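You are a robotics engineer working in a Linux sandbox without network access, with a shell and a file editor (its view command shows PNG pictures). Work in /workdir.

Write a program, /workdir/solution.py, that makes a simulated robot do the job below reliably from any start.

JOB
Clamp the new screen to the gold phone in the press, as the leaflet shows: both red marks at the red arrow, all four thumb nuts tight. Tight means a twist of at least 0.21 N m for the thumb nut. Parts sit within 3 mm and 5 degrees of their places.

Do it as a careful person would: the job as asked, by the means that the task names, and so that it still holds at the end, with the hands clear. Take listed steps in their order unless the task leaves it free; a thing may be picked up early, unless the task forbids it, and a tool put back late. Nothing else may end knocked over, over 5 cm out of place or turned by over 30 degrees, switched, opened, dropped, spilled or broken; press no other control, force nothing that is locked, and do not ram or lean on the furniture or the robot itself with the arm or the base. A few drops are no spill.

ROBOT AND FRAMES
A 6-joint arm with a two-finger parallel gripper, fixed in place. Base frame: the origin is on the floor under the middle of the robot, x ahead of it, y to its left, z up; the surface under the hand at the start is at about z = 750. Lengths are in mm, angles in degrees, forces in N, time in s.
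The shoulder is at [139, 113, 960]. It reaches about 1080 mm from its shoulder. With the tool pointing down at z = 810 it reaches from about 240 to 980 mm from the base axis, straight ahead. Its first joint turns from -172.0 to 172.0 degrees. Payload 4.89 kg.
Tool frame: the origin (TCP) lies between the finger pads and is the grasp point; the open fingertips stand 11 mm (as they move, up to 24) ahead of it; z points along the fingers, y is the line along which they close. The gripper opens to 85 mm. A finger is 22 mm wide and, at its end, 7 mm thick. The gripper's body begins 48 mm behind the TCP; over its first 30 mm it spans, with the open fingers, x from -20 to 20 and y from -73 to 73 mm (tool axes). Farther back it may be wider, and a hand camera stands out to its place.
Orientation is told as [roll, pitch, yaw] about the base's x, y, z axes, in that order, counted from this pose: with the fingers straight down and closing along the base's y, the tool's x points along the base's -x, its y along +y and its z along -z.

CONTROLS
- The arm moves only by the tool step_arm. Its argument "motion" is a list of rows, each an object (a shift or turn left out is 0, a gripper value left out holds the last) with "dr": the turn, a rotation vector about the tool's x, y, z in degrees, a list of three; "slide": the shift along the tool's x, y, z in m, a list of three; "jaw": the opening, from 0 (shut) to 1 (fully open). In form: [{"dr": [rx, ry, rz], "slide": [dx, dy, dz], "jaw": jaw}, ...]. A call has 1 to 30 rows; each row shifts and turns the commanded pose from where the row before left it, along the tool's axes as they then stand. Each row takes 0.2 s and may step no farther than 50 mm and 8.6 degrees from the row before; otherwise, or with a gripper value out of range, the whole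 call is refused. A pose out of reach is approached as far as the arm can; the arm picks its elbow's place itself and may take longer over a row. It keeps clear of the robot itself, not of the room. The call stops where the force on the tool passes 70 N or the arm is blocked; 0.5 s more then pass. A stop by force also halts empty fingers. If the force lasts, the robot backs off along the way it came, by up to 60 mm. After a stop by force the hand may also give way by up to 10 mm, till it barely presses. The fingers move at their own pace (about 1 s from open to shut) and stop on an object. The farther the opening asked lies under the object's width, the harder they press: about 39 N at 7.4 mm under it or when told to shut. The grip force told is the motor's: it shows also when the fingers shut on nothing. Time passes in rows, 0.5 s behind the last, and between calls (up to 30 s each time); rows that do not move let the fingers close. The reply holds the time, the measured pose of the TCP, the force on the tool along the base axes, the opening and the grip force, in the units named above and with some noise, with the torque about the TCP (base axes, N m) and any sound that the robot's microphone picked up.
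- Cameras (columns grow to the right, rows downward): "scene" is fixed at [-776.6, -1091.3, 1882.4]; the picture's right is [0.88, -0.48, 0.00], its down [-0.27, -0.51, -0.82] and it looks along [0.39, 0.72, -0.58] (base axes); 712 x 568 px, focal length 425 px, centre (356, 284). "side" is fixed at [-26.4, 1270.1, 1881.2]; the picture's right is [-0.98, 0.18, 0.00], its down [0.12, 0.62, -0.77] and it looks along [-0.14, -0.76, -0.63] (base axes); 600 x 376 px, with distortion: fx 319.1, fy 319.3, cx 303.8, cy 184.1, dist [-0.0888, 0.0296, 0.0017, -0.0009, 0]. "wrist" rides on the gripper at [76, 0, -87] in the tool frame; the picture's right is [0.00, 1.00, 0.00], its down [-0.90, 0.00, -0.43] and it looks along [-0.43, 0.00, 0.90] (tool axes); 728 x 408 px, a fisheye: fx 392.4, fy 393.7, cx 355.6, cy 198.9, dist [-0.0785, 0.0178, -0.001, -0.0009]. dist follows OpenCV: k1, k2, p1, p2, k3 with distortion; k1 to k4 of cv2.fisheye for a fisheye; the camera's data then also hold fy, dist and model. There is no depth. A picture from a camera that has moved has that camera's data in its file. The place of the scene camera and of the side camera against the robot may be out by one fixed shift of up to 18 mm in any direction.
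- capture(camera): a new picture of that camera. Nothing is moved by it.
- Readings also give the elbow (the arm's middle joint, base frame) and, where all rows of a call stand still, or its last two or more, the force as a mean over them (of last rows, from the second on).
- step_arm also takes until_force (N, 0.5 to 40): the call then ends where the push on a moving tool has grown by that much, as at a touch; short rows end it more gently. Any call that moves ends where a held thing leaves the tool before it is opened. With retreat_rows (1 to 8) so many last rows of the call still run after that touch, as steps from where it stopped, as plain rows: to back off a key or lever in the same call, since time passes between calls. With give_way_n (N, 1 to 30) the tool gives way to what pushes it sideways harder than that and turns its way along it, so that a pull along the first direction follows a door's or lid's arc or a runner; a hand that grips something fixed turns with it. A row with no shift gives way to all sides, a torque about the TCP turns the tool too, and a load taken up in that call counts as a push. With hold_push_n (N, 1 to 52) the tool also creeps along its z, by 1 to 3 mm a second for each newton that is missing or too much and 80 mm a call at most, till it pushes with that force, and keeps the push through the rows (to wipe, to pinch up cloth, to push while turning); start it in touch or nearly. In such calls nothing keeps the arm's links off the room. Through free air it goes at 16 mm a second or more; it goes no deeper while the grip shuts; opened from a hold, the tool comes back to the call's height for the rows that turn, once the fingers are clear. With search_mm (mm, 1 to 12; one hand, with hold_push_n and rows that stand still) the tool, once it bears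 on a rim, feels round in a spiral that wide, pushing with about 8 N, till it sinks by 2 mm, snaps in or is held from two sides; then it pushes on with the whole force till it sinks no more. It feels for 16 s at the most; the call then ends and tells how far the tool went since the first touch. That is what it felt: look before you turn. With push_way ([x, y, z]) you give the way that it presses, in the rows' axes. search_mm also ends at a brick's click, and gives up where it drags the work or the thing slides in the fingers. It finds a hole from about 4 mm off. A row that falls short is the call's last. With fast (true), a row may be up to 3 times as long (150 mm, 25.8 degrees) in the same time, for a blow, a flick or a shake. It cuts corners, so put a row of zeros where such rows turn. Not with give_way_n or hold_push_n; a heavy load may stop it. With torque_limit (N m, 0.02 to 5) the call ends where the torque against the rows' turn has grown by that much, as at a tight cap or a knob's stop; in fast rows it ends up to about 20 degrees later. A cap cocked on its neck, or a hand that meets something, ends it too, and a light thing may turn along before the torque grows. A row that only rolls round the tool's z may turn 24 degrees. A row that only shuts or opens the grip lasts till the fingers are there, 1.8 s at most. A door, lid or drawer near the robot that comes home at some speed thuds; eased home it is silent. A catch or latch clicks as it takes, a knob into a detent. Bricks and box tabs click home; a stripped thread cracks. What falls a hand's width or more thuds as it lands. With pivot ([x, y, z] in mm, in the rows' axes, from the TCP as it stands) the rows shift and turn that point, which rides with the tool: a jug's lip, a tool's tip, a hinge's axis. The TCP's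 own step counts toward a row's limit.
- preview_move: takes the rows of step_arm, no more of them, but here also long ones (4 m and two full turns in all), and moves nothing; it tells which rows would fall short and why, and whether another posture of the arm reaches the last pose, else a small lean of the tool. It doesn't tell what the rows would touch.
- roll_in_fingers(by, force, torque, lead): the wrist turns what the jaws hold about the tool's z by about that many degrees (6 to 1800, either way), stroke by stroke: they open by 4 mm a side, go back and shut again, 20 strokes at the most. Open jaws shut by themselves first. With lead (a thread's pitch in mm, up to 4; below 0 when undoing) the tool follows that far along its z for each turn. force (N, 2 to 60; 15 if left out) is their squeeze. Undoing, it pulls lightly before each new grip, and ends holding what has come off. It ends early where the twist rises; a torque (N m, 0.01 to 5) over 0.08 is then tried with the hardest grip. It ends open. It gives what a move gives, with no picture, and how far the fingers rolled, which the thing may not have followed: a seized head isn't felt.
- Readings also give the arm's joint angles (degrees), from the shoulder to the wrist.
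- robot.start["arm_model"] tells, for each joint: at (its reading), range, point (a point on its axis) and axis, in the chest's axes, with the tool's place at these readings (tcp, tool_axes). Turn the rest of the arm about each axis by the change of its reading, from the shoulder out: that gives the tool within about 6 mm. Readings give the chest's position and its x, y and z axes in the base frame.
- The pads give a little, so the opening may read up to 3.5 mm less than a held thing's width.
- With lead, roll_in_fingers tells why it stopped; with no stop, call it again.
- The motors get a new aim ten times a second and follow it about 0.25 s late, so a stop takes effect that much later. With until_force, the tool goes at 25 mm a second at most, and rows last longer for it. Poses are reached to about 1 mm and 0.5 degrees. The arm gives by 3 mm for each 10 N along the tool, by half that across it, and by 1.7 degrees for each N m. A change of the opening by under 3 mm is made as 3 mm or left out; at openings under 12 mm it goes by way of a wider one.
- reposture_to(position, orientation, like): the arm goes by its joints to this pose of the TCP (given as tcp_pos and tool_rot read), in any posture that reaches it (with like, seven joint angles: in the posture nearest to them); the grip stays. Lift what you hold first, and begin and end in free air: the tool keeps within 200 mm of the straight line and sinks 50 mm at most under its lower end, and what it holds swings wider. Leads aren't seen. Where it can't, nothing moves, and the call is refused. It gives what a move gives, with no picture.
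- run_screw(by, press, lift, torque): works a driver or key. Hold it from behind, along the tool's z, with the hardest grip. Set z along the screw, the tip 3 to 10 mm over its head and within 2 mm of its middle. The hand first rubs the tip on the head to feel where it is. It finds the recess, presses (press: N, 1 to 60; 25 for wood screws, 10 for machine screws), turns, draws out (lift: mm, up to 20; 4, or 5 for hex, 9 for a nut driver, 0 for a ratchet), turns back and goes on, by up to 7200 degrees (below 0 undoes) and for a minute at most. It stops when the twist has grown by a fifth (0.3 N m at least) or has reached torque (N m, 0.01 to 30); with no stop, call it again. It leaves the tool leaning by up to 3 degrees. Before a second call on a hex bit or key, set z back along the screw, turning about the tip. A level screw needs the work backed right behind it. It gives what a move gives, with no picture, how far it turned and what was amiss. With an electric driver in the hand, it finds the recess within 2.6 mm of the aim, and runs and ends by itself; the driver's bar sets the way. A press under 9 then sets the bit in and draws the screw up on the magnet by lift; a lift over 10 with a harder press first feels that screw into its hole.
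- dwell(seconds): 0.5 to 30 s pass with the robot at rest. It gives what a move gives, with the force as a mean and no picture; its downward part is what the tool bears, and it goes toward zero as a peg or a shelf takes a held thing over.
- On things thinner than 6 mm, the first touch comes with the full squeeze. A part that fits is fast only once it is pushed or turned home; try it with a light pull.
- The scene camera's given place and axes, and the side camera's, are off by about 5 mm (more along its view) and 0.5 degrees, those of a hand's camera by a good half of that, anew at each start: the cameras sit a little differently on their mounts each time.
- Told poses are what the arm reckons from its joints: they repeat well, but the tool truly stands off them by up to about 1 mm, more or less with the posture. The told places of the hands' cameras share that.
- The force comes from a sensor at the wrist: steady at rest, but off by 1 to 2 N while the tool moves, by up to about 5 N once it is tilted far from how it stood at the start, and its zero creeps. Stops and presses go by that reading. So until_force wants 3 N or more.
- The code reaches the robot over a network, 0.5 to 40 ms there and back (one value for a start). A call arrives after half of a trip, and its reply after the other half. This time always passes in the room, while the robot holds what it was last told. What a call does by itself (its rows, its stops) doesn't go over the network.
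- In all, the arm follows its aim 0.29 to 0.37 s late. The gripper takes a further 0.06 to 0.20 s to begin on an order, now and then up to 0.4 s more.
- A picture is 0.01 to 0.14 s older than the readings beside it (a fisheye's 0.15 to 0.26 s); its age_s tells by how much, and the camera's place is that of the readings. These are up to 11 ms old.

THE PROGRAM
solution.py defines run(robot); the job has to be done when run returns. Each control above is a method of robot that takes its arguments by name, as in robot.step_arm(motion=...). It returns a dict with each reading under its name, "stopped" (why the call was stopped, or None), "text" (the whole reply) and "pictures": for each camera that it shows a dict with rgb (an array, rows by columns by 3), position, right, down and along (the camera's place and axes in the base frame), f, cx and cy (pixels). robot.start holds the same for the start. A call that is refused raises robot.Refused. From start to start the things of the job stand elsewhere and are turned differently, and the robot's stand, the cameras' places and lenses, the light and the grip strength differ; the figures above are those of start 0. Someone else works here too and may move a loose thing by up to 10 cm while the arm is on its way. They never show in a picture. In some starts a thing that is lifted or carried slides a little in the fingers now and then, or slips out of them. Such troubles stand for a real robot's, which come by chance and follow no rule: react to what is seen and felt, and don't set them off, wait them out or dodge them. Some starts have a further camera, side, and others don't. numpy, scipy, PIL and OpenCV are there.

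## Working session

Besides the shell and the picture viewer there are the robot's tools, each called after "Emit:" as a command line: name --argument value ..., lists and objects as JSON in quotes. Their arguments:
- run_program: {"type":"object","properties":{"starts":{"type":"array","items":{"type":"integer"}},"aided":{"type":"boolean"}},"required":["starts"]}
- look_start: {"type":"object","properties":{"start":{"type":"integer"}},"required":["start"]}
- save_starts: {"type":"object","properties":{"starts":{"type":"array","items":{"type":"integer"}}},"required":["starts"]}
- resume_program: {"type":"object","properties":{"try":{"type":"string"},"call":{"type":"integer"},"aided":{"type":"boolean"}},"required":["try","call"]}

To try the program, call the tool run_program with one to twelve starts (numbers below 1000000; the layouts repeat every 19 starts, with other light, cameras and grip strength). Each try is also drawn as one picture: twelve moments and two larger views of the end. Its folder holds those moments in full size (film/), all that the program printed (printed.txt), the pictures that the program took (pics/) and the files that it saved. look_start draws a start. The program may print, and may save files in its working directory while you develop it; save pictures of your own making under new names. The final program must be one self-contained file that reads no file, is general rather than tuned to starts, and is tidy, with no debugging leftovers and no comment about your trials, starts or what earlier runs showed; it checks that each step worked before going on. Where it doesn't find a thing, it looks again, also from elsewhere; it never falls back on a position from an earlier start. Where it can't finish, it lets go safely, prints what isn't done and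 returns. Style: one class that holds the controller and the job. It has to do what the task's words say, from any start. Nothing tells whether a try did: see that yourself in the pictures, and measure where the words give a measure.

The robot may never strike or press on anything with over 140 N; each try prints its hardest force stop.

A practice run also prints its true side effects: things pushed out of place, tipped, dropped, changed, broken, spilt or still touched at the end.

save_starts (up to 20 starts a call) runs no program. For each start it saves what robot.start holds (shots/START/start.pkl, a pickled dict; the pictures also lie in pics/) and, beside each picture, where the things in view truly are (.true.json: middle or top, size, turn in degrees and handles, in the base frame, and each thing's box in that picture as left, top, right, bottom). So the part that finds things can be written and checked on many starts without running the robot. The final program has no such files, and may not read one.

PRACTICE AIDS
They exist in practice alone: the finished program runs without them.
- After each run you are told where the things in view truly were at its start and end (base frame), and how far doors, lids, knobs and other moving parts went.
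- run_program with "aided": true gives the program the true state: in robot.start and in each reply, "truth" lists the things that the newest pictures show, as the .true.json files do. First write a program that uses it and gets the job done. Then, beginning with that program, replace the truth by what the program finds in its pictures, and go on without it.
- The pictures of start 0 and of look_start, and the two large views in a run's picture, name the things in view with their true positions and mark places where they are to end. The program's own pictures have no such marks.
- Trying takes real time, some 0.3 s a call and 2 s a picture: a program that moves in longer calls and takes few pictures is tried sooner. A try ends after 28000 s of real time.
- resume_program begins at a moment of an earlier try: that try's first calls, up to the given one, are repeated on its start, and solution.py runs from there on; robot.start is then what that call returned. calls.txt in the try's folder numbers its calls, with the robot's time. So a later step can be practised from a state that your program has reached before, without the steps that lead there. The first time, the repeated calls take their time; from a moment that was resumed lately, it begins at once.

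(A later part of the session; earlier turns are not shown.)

View /tmp/m/a.png

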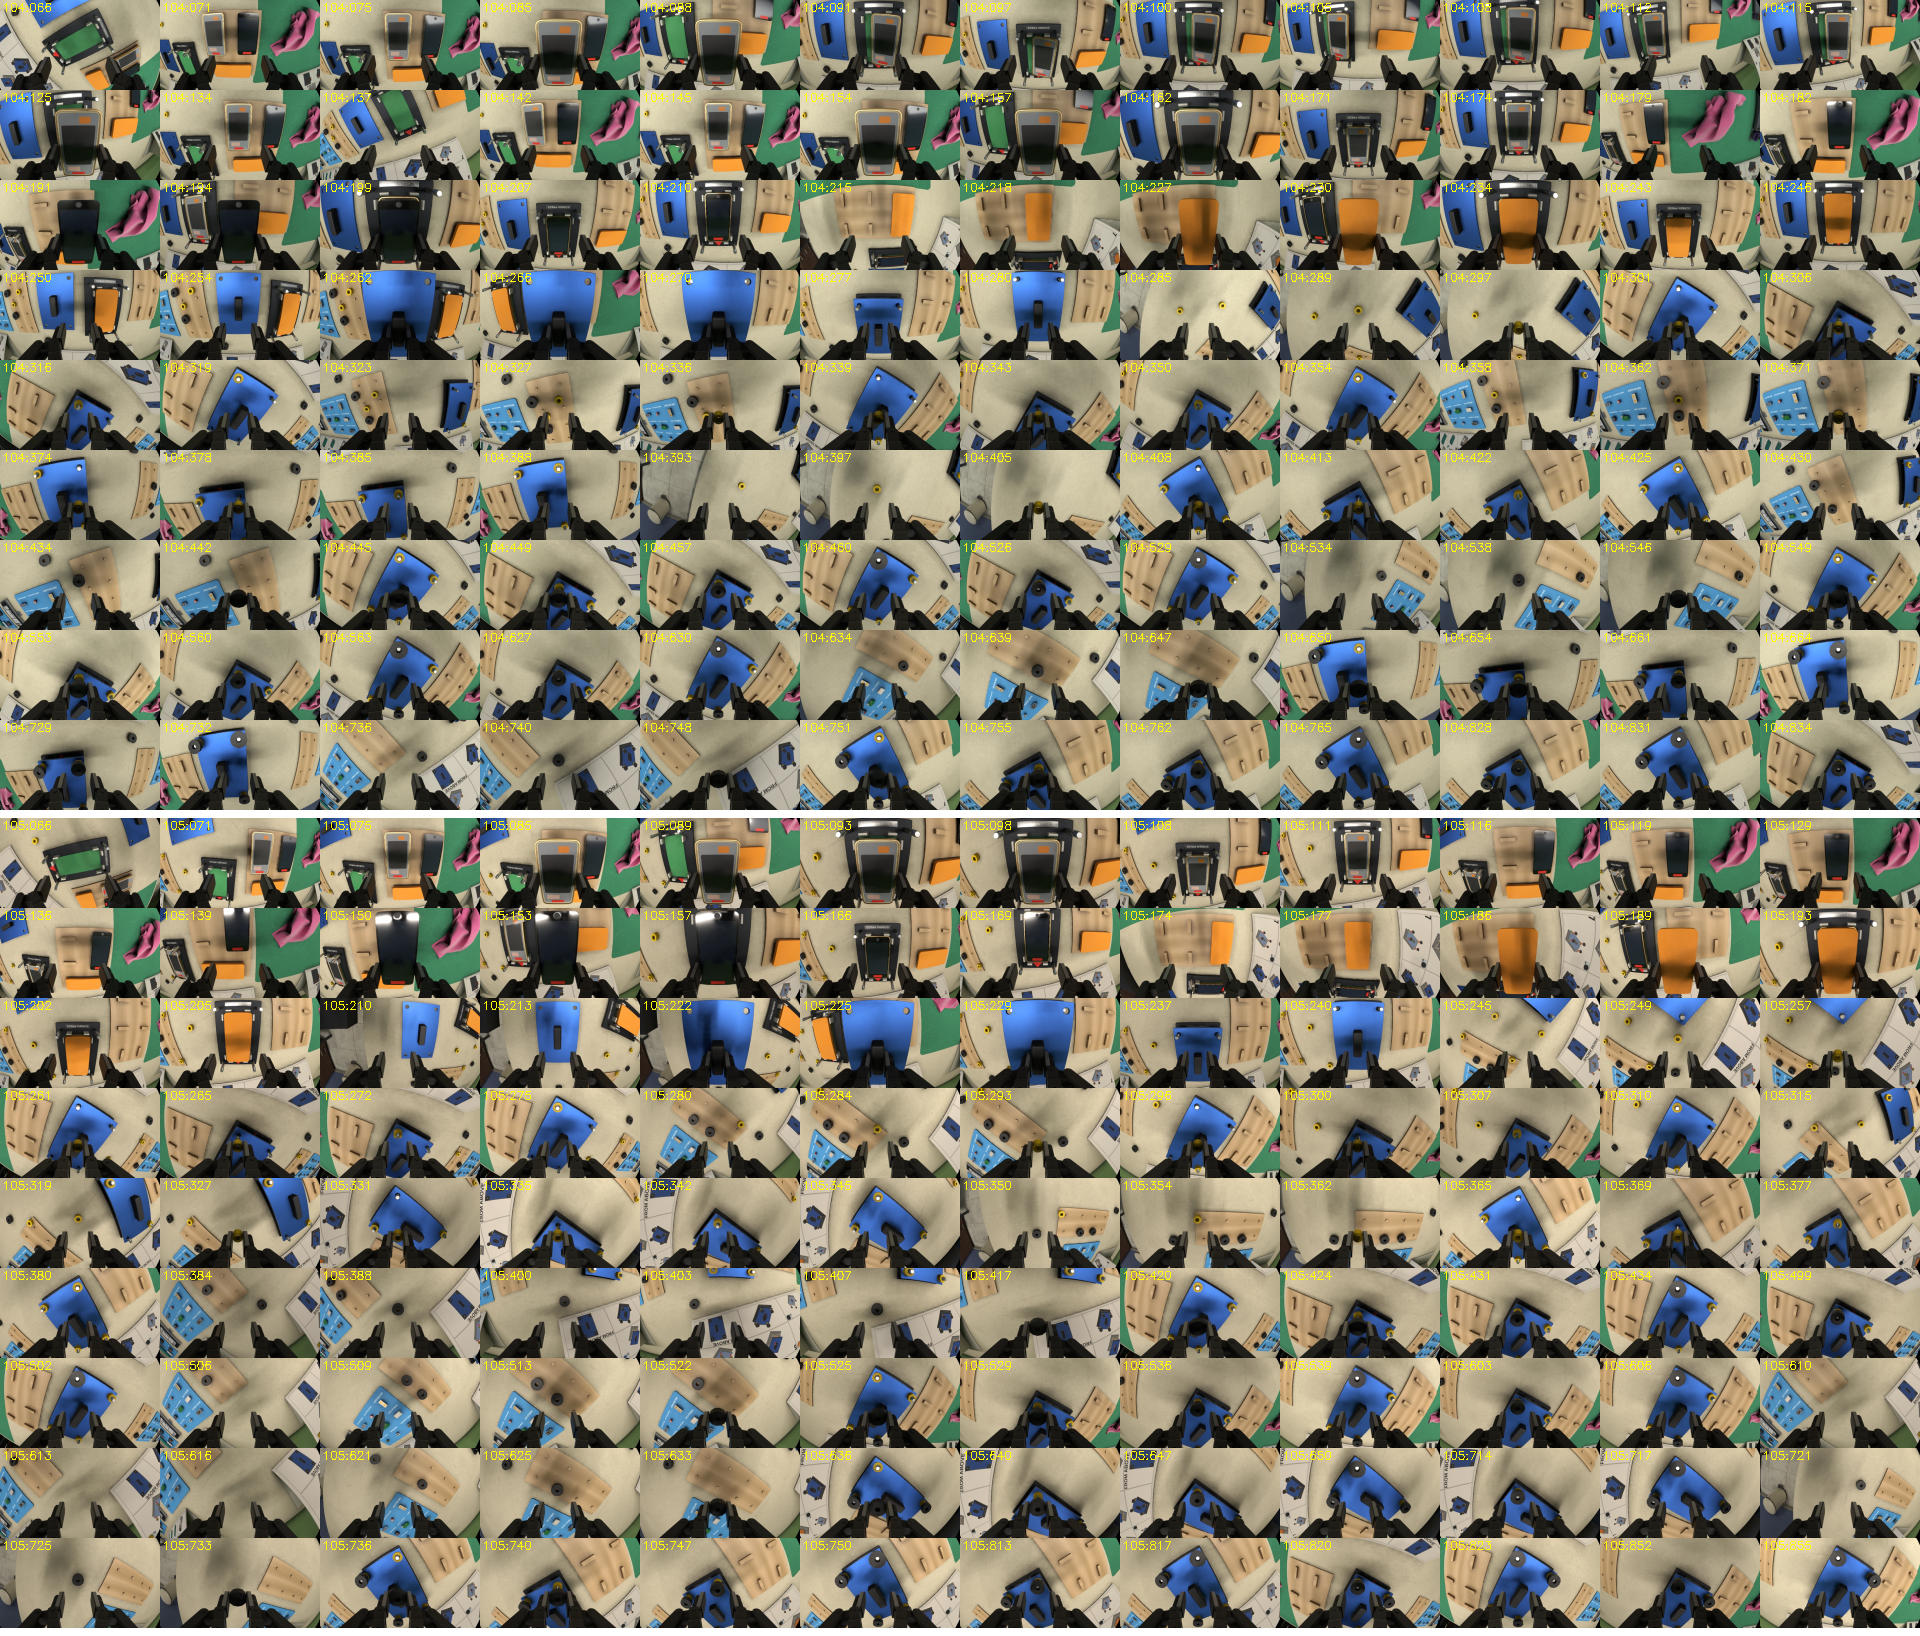

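View /tmp/m/b.png

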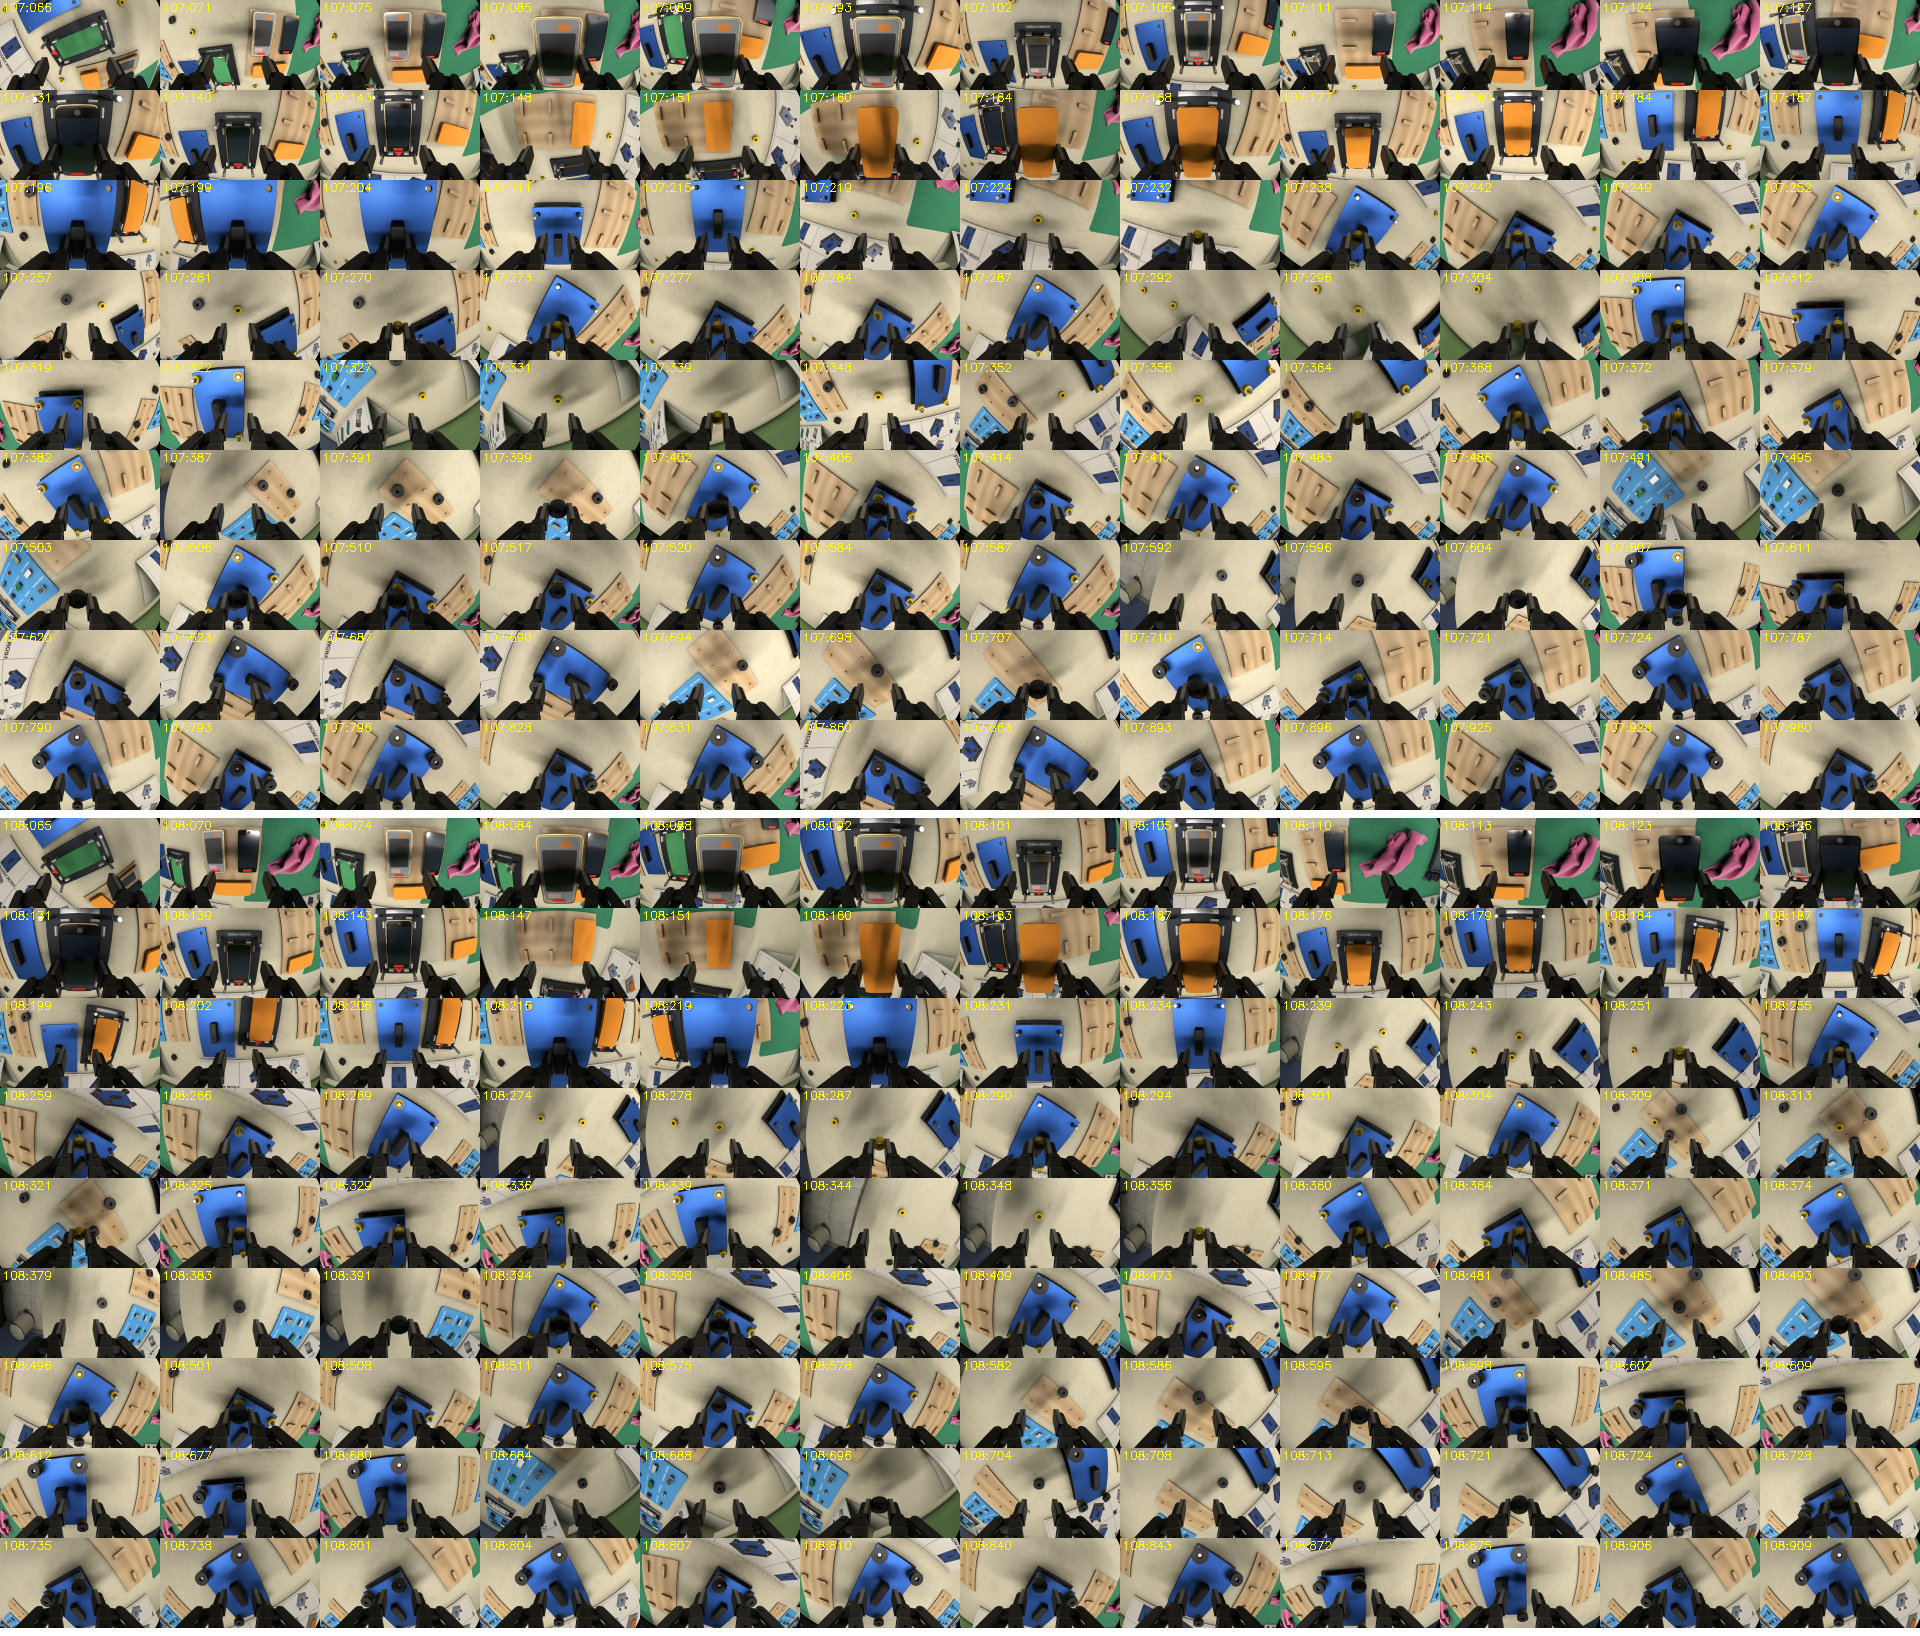

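View /tmp/m/c.png

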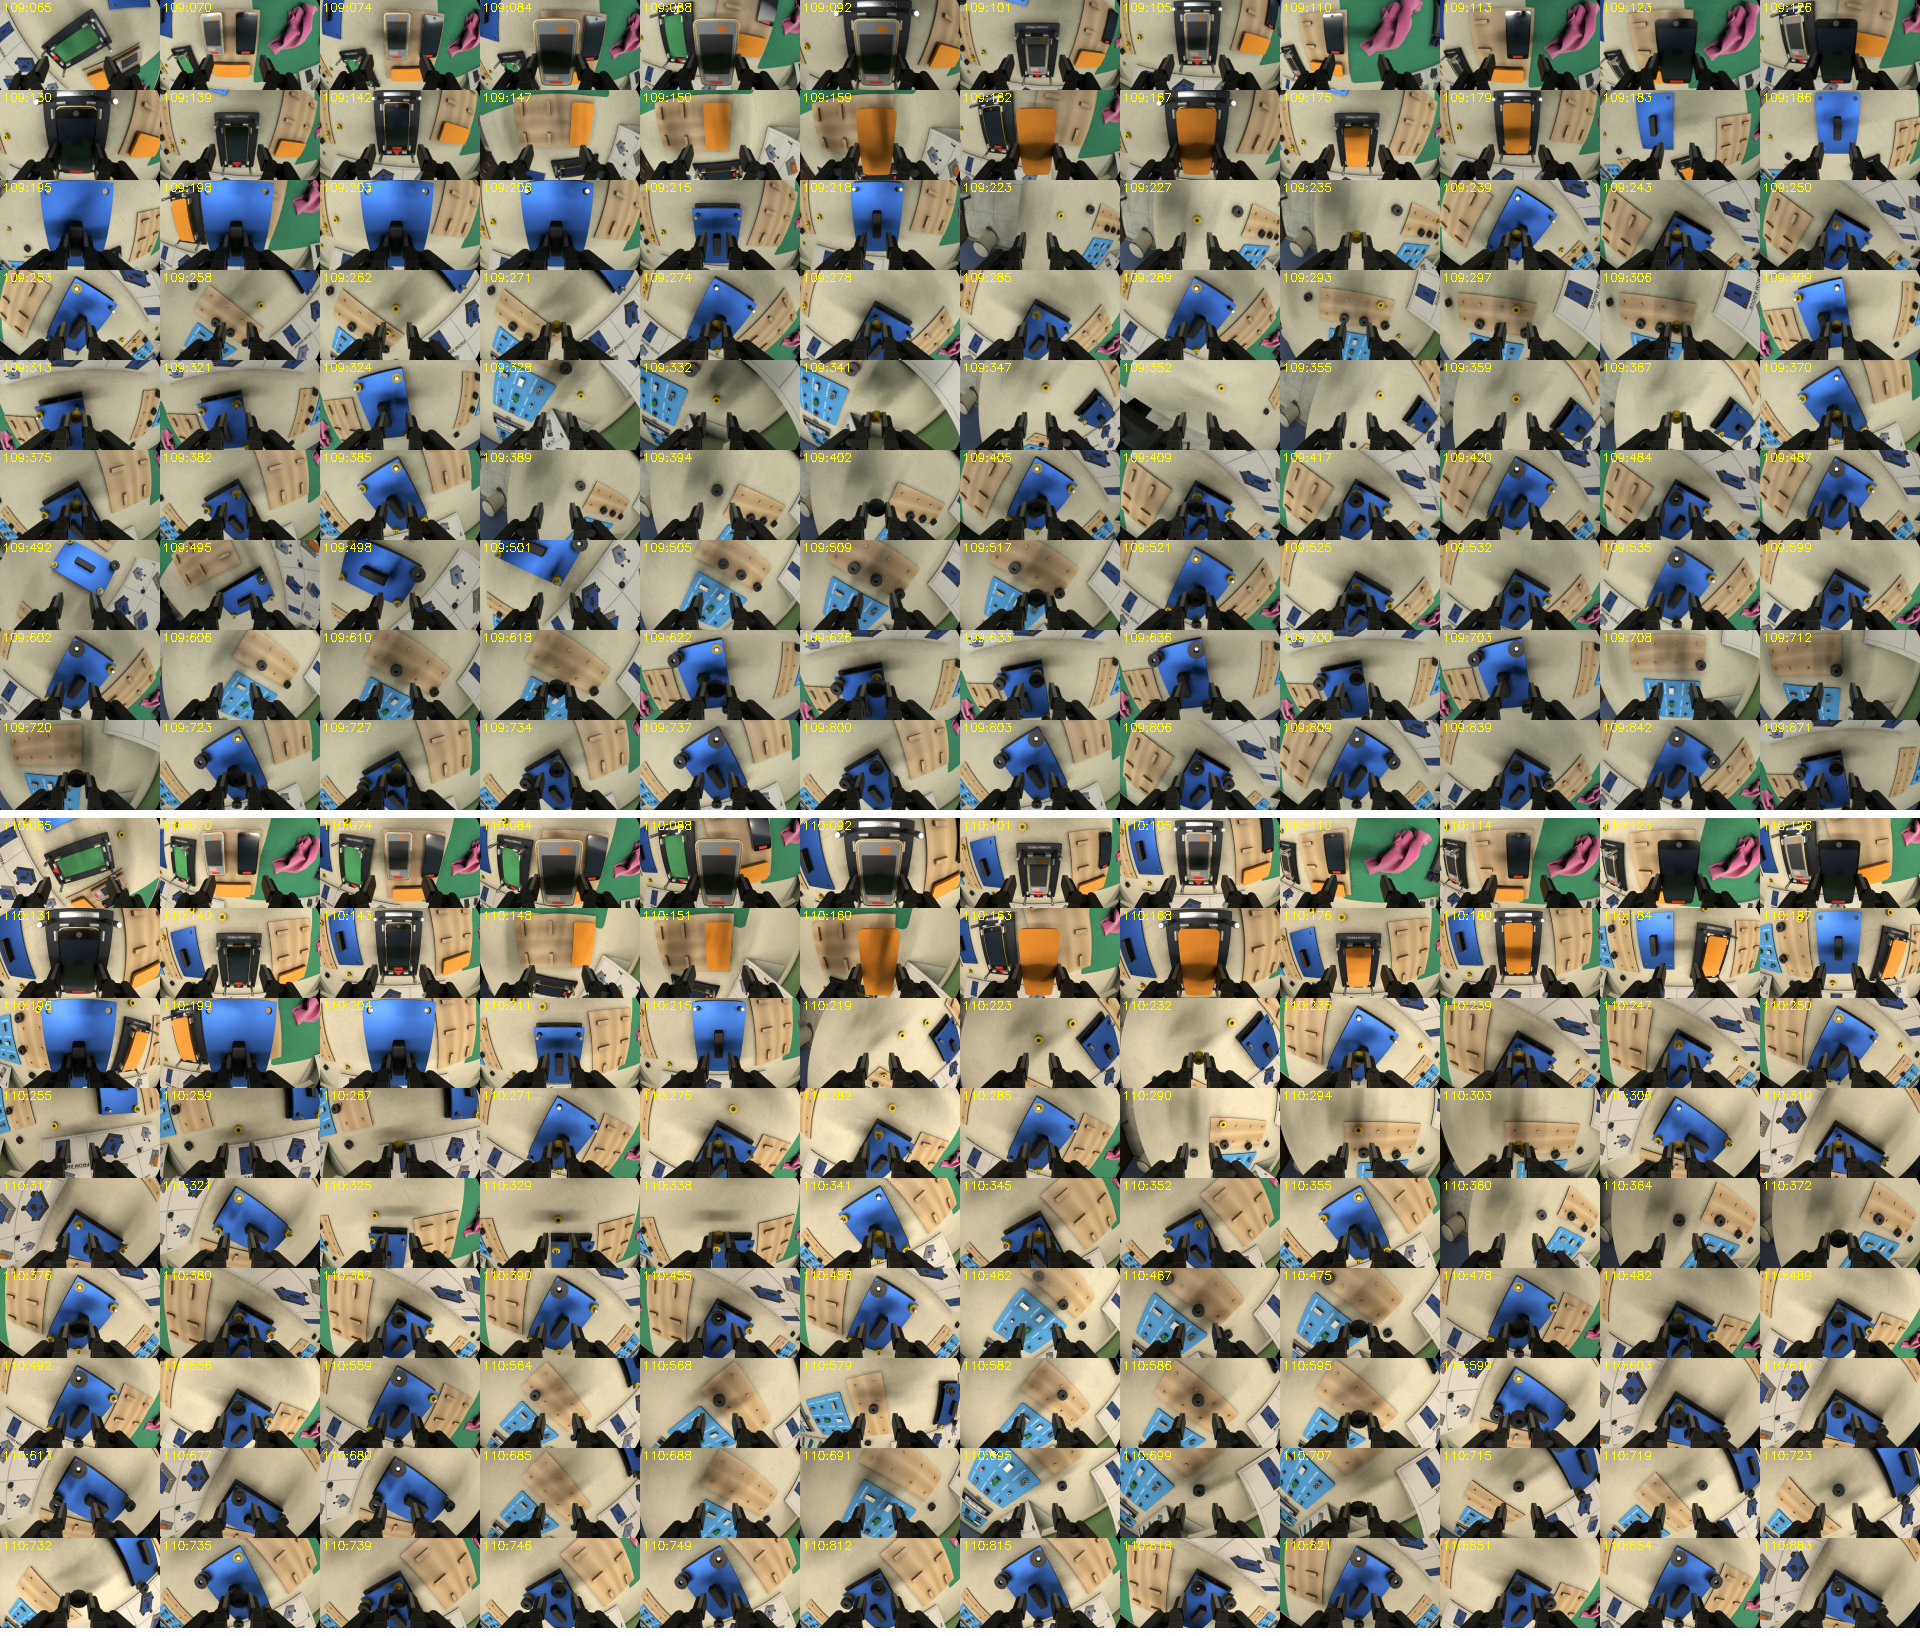

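View /tmp/m/d.png

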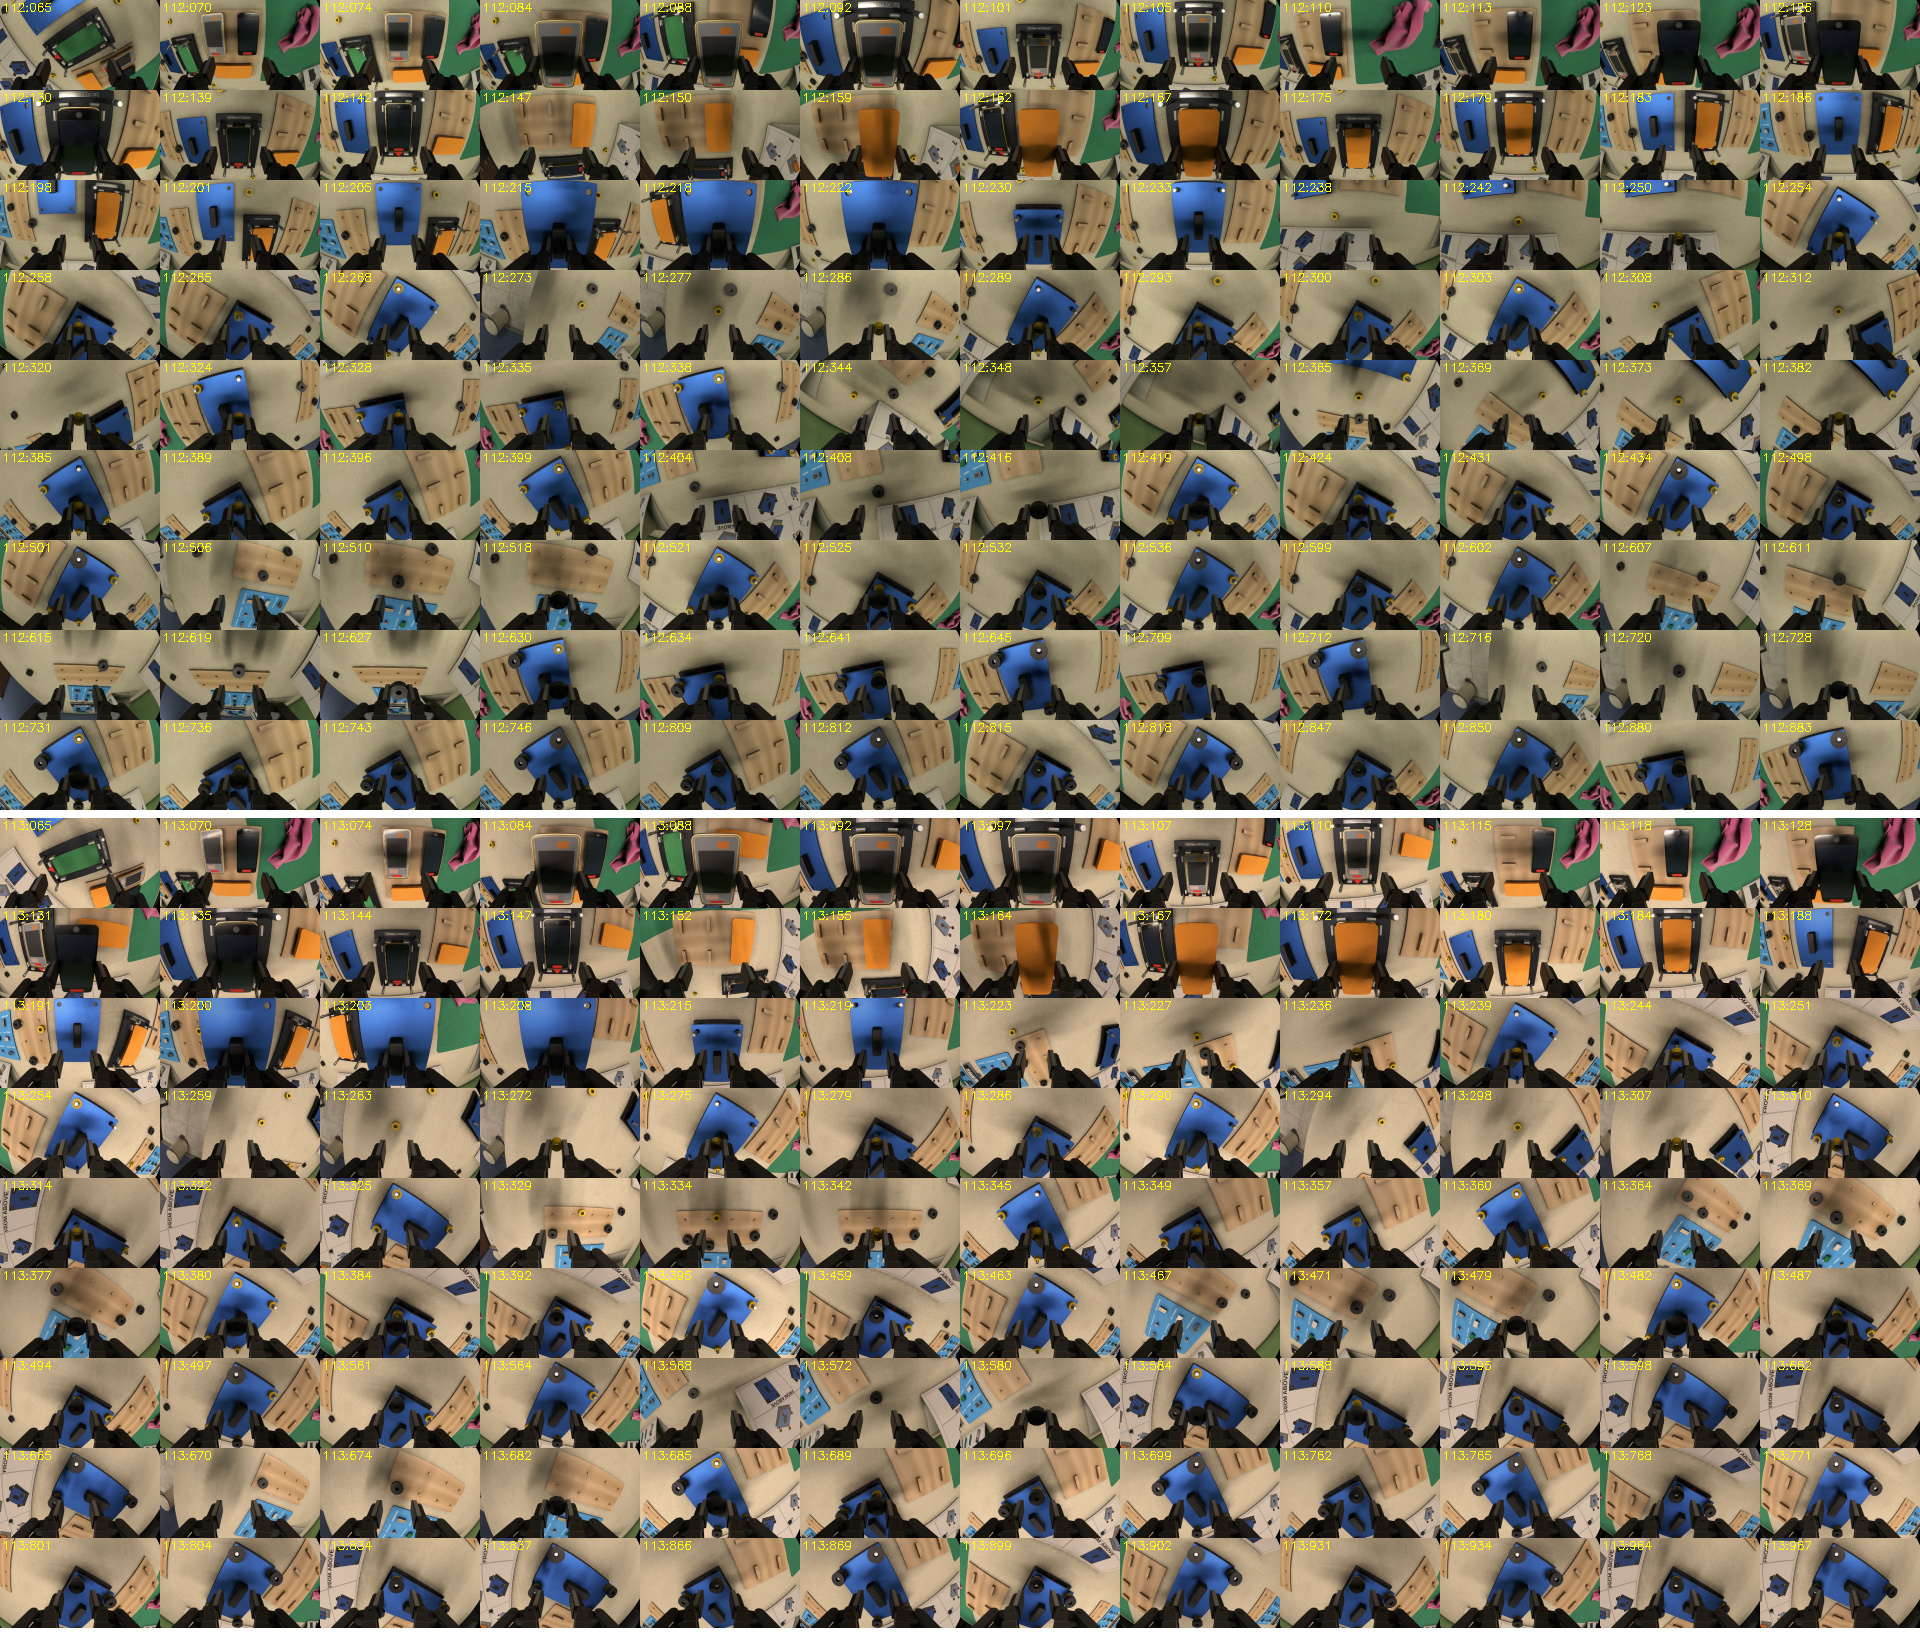

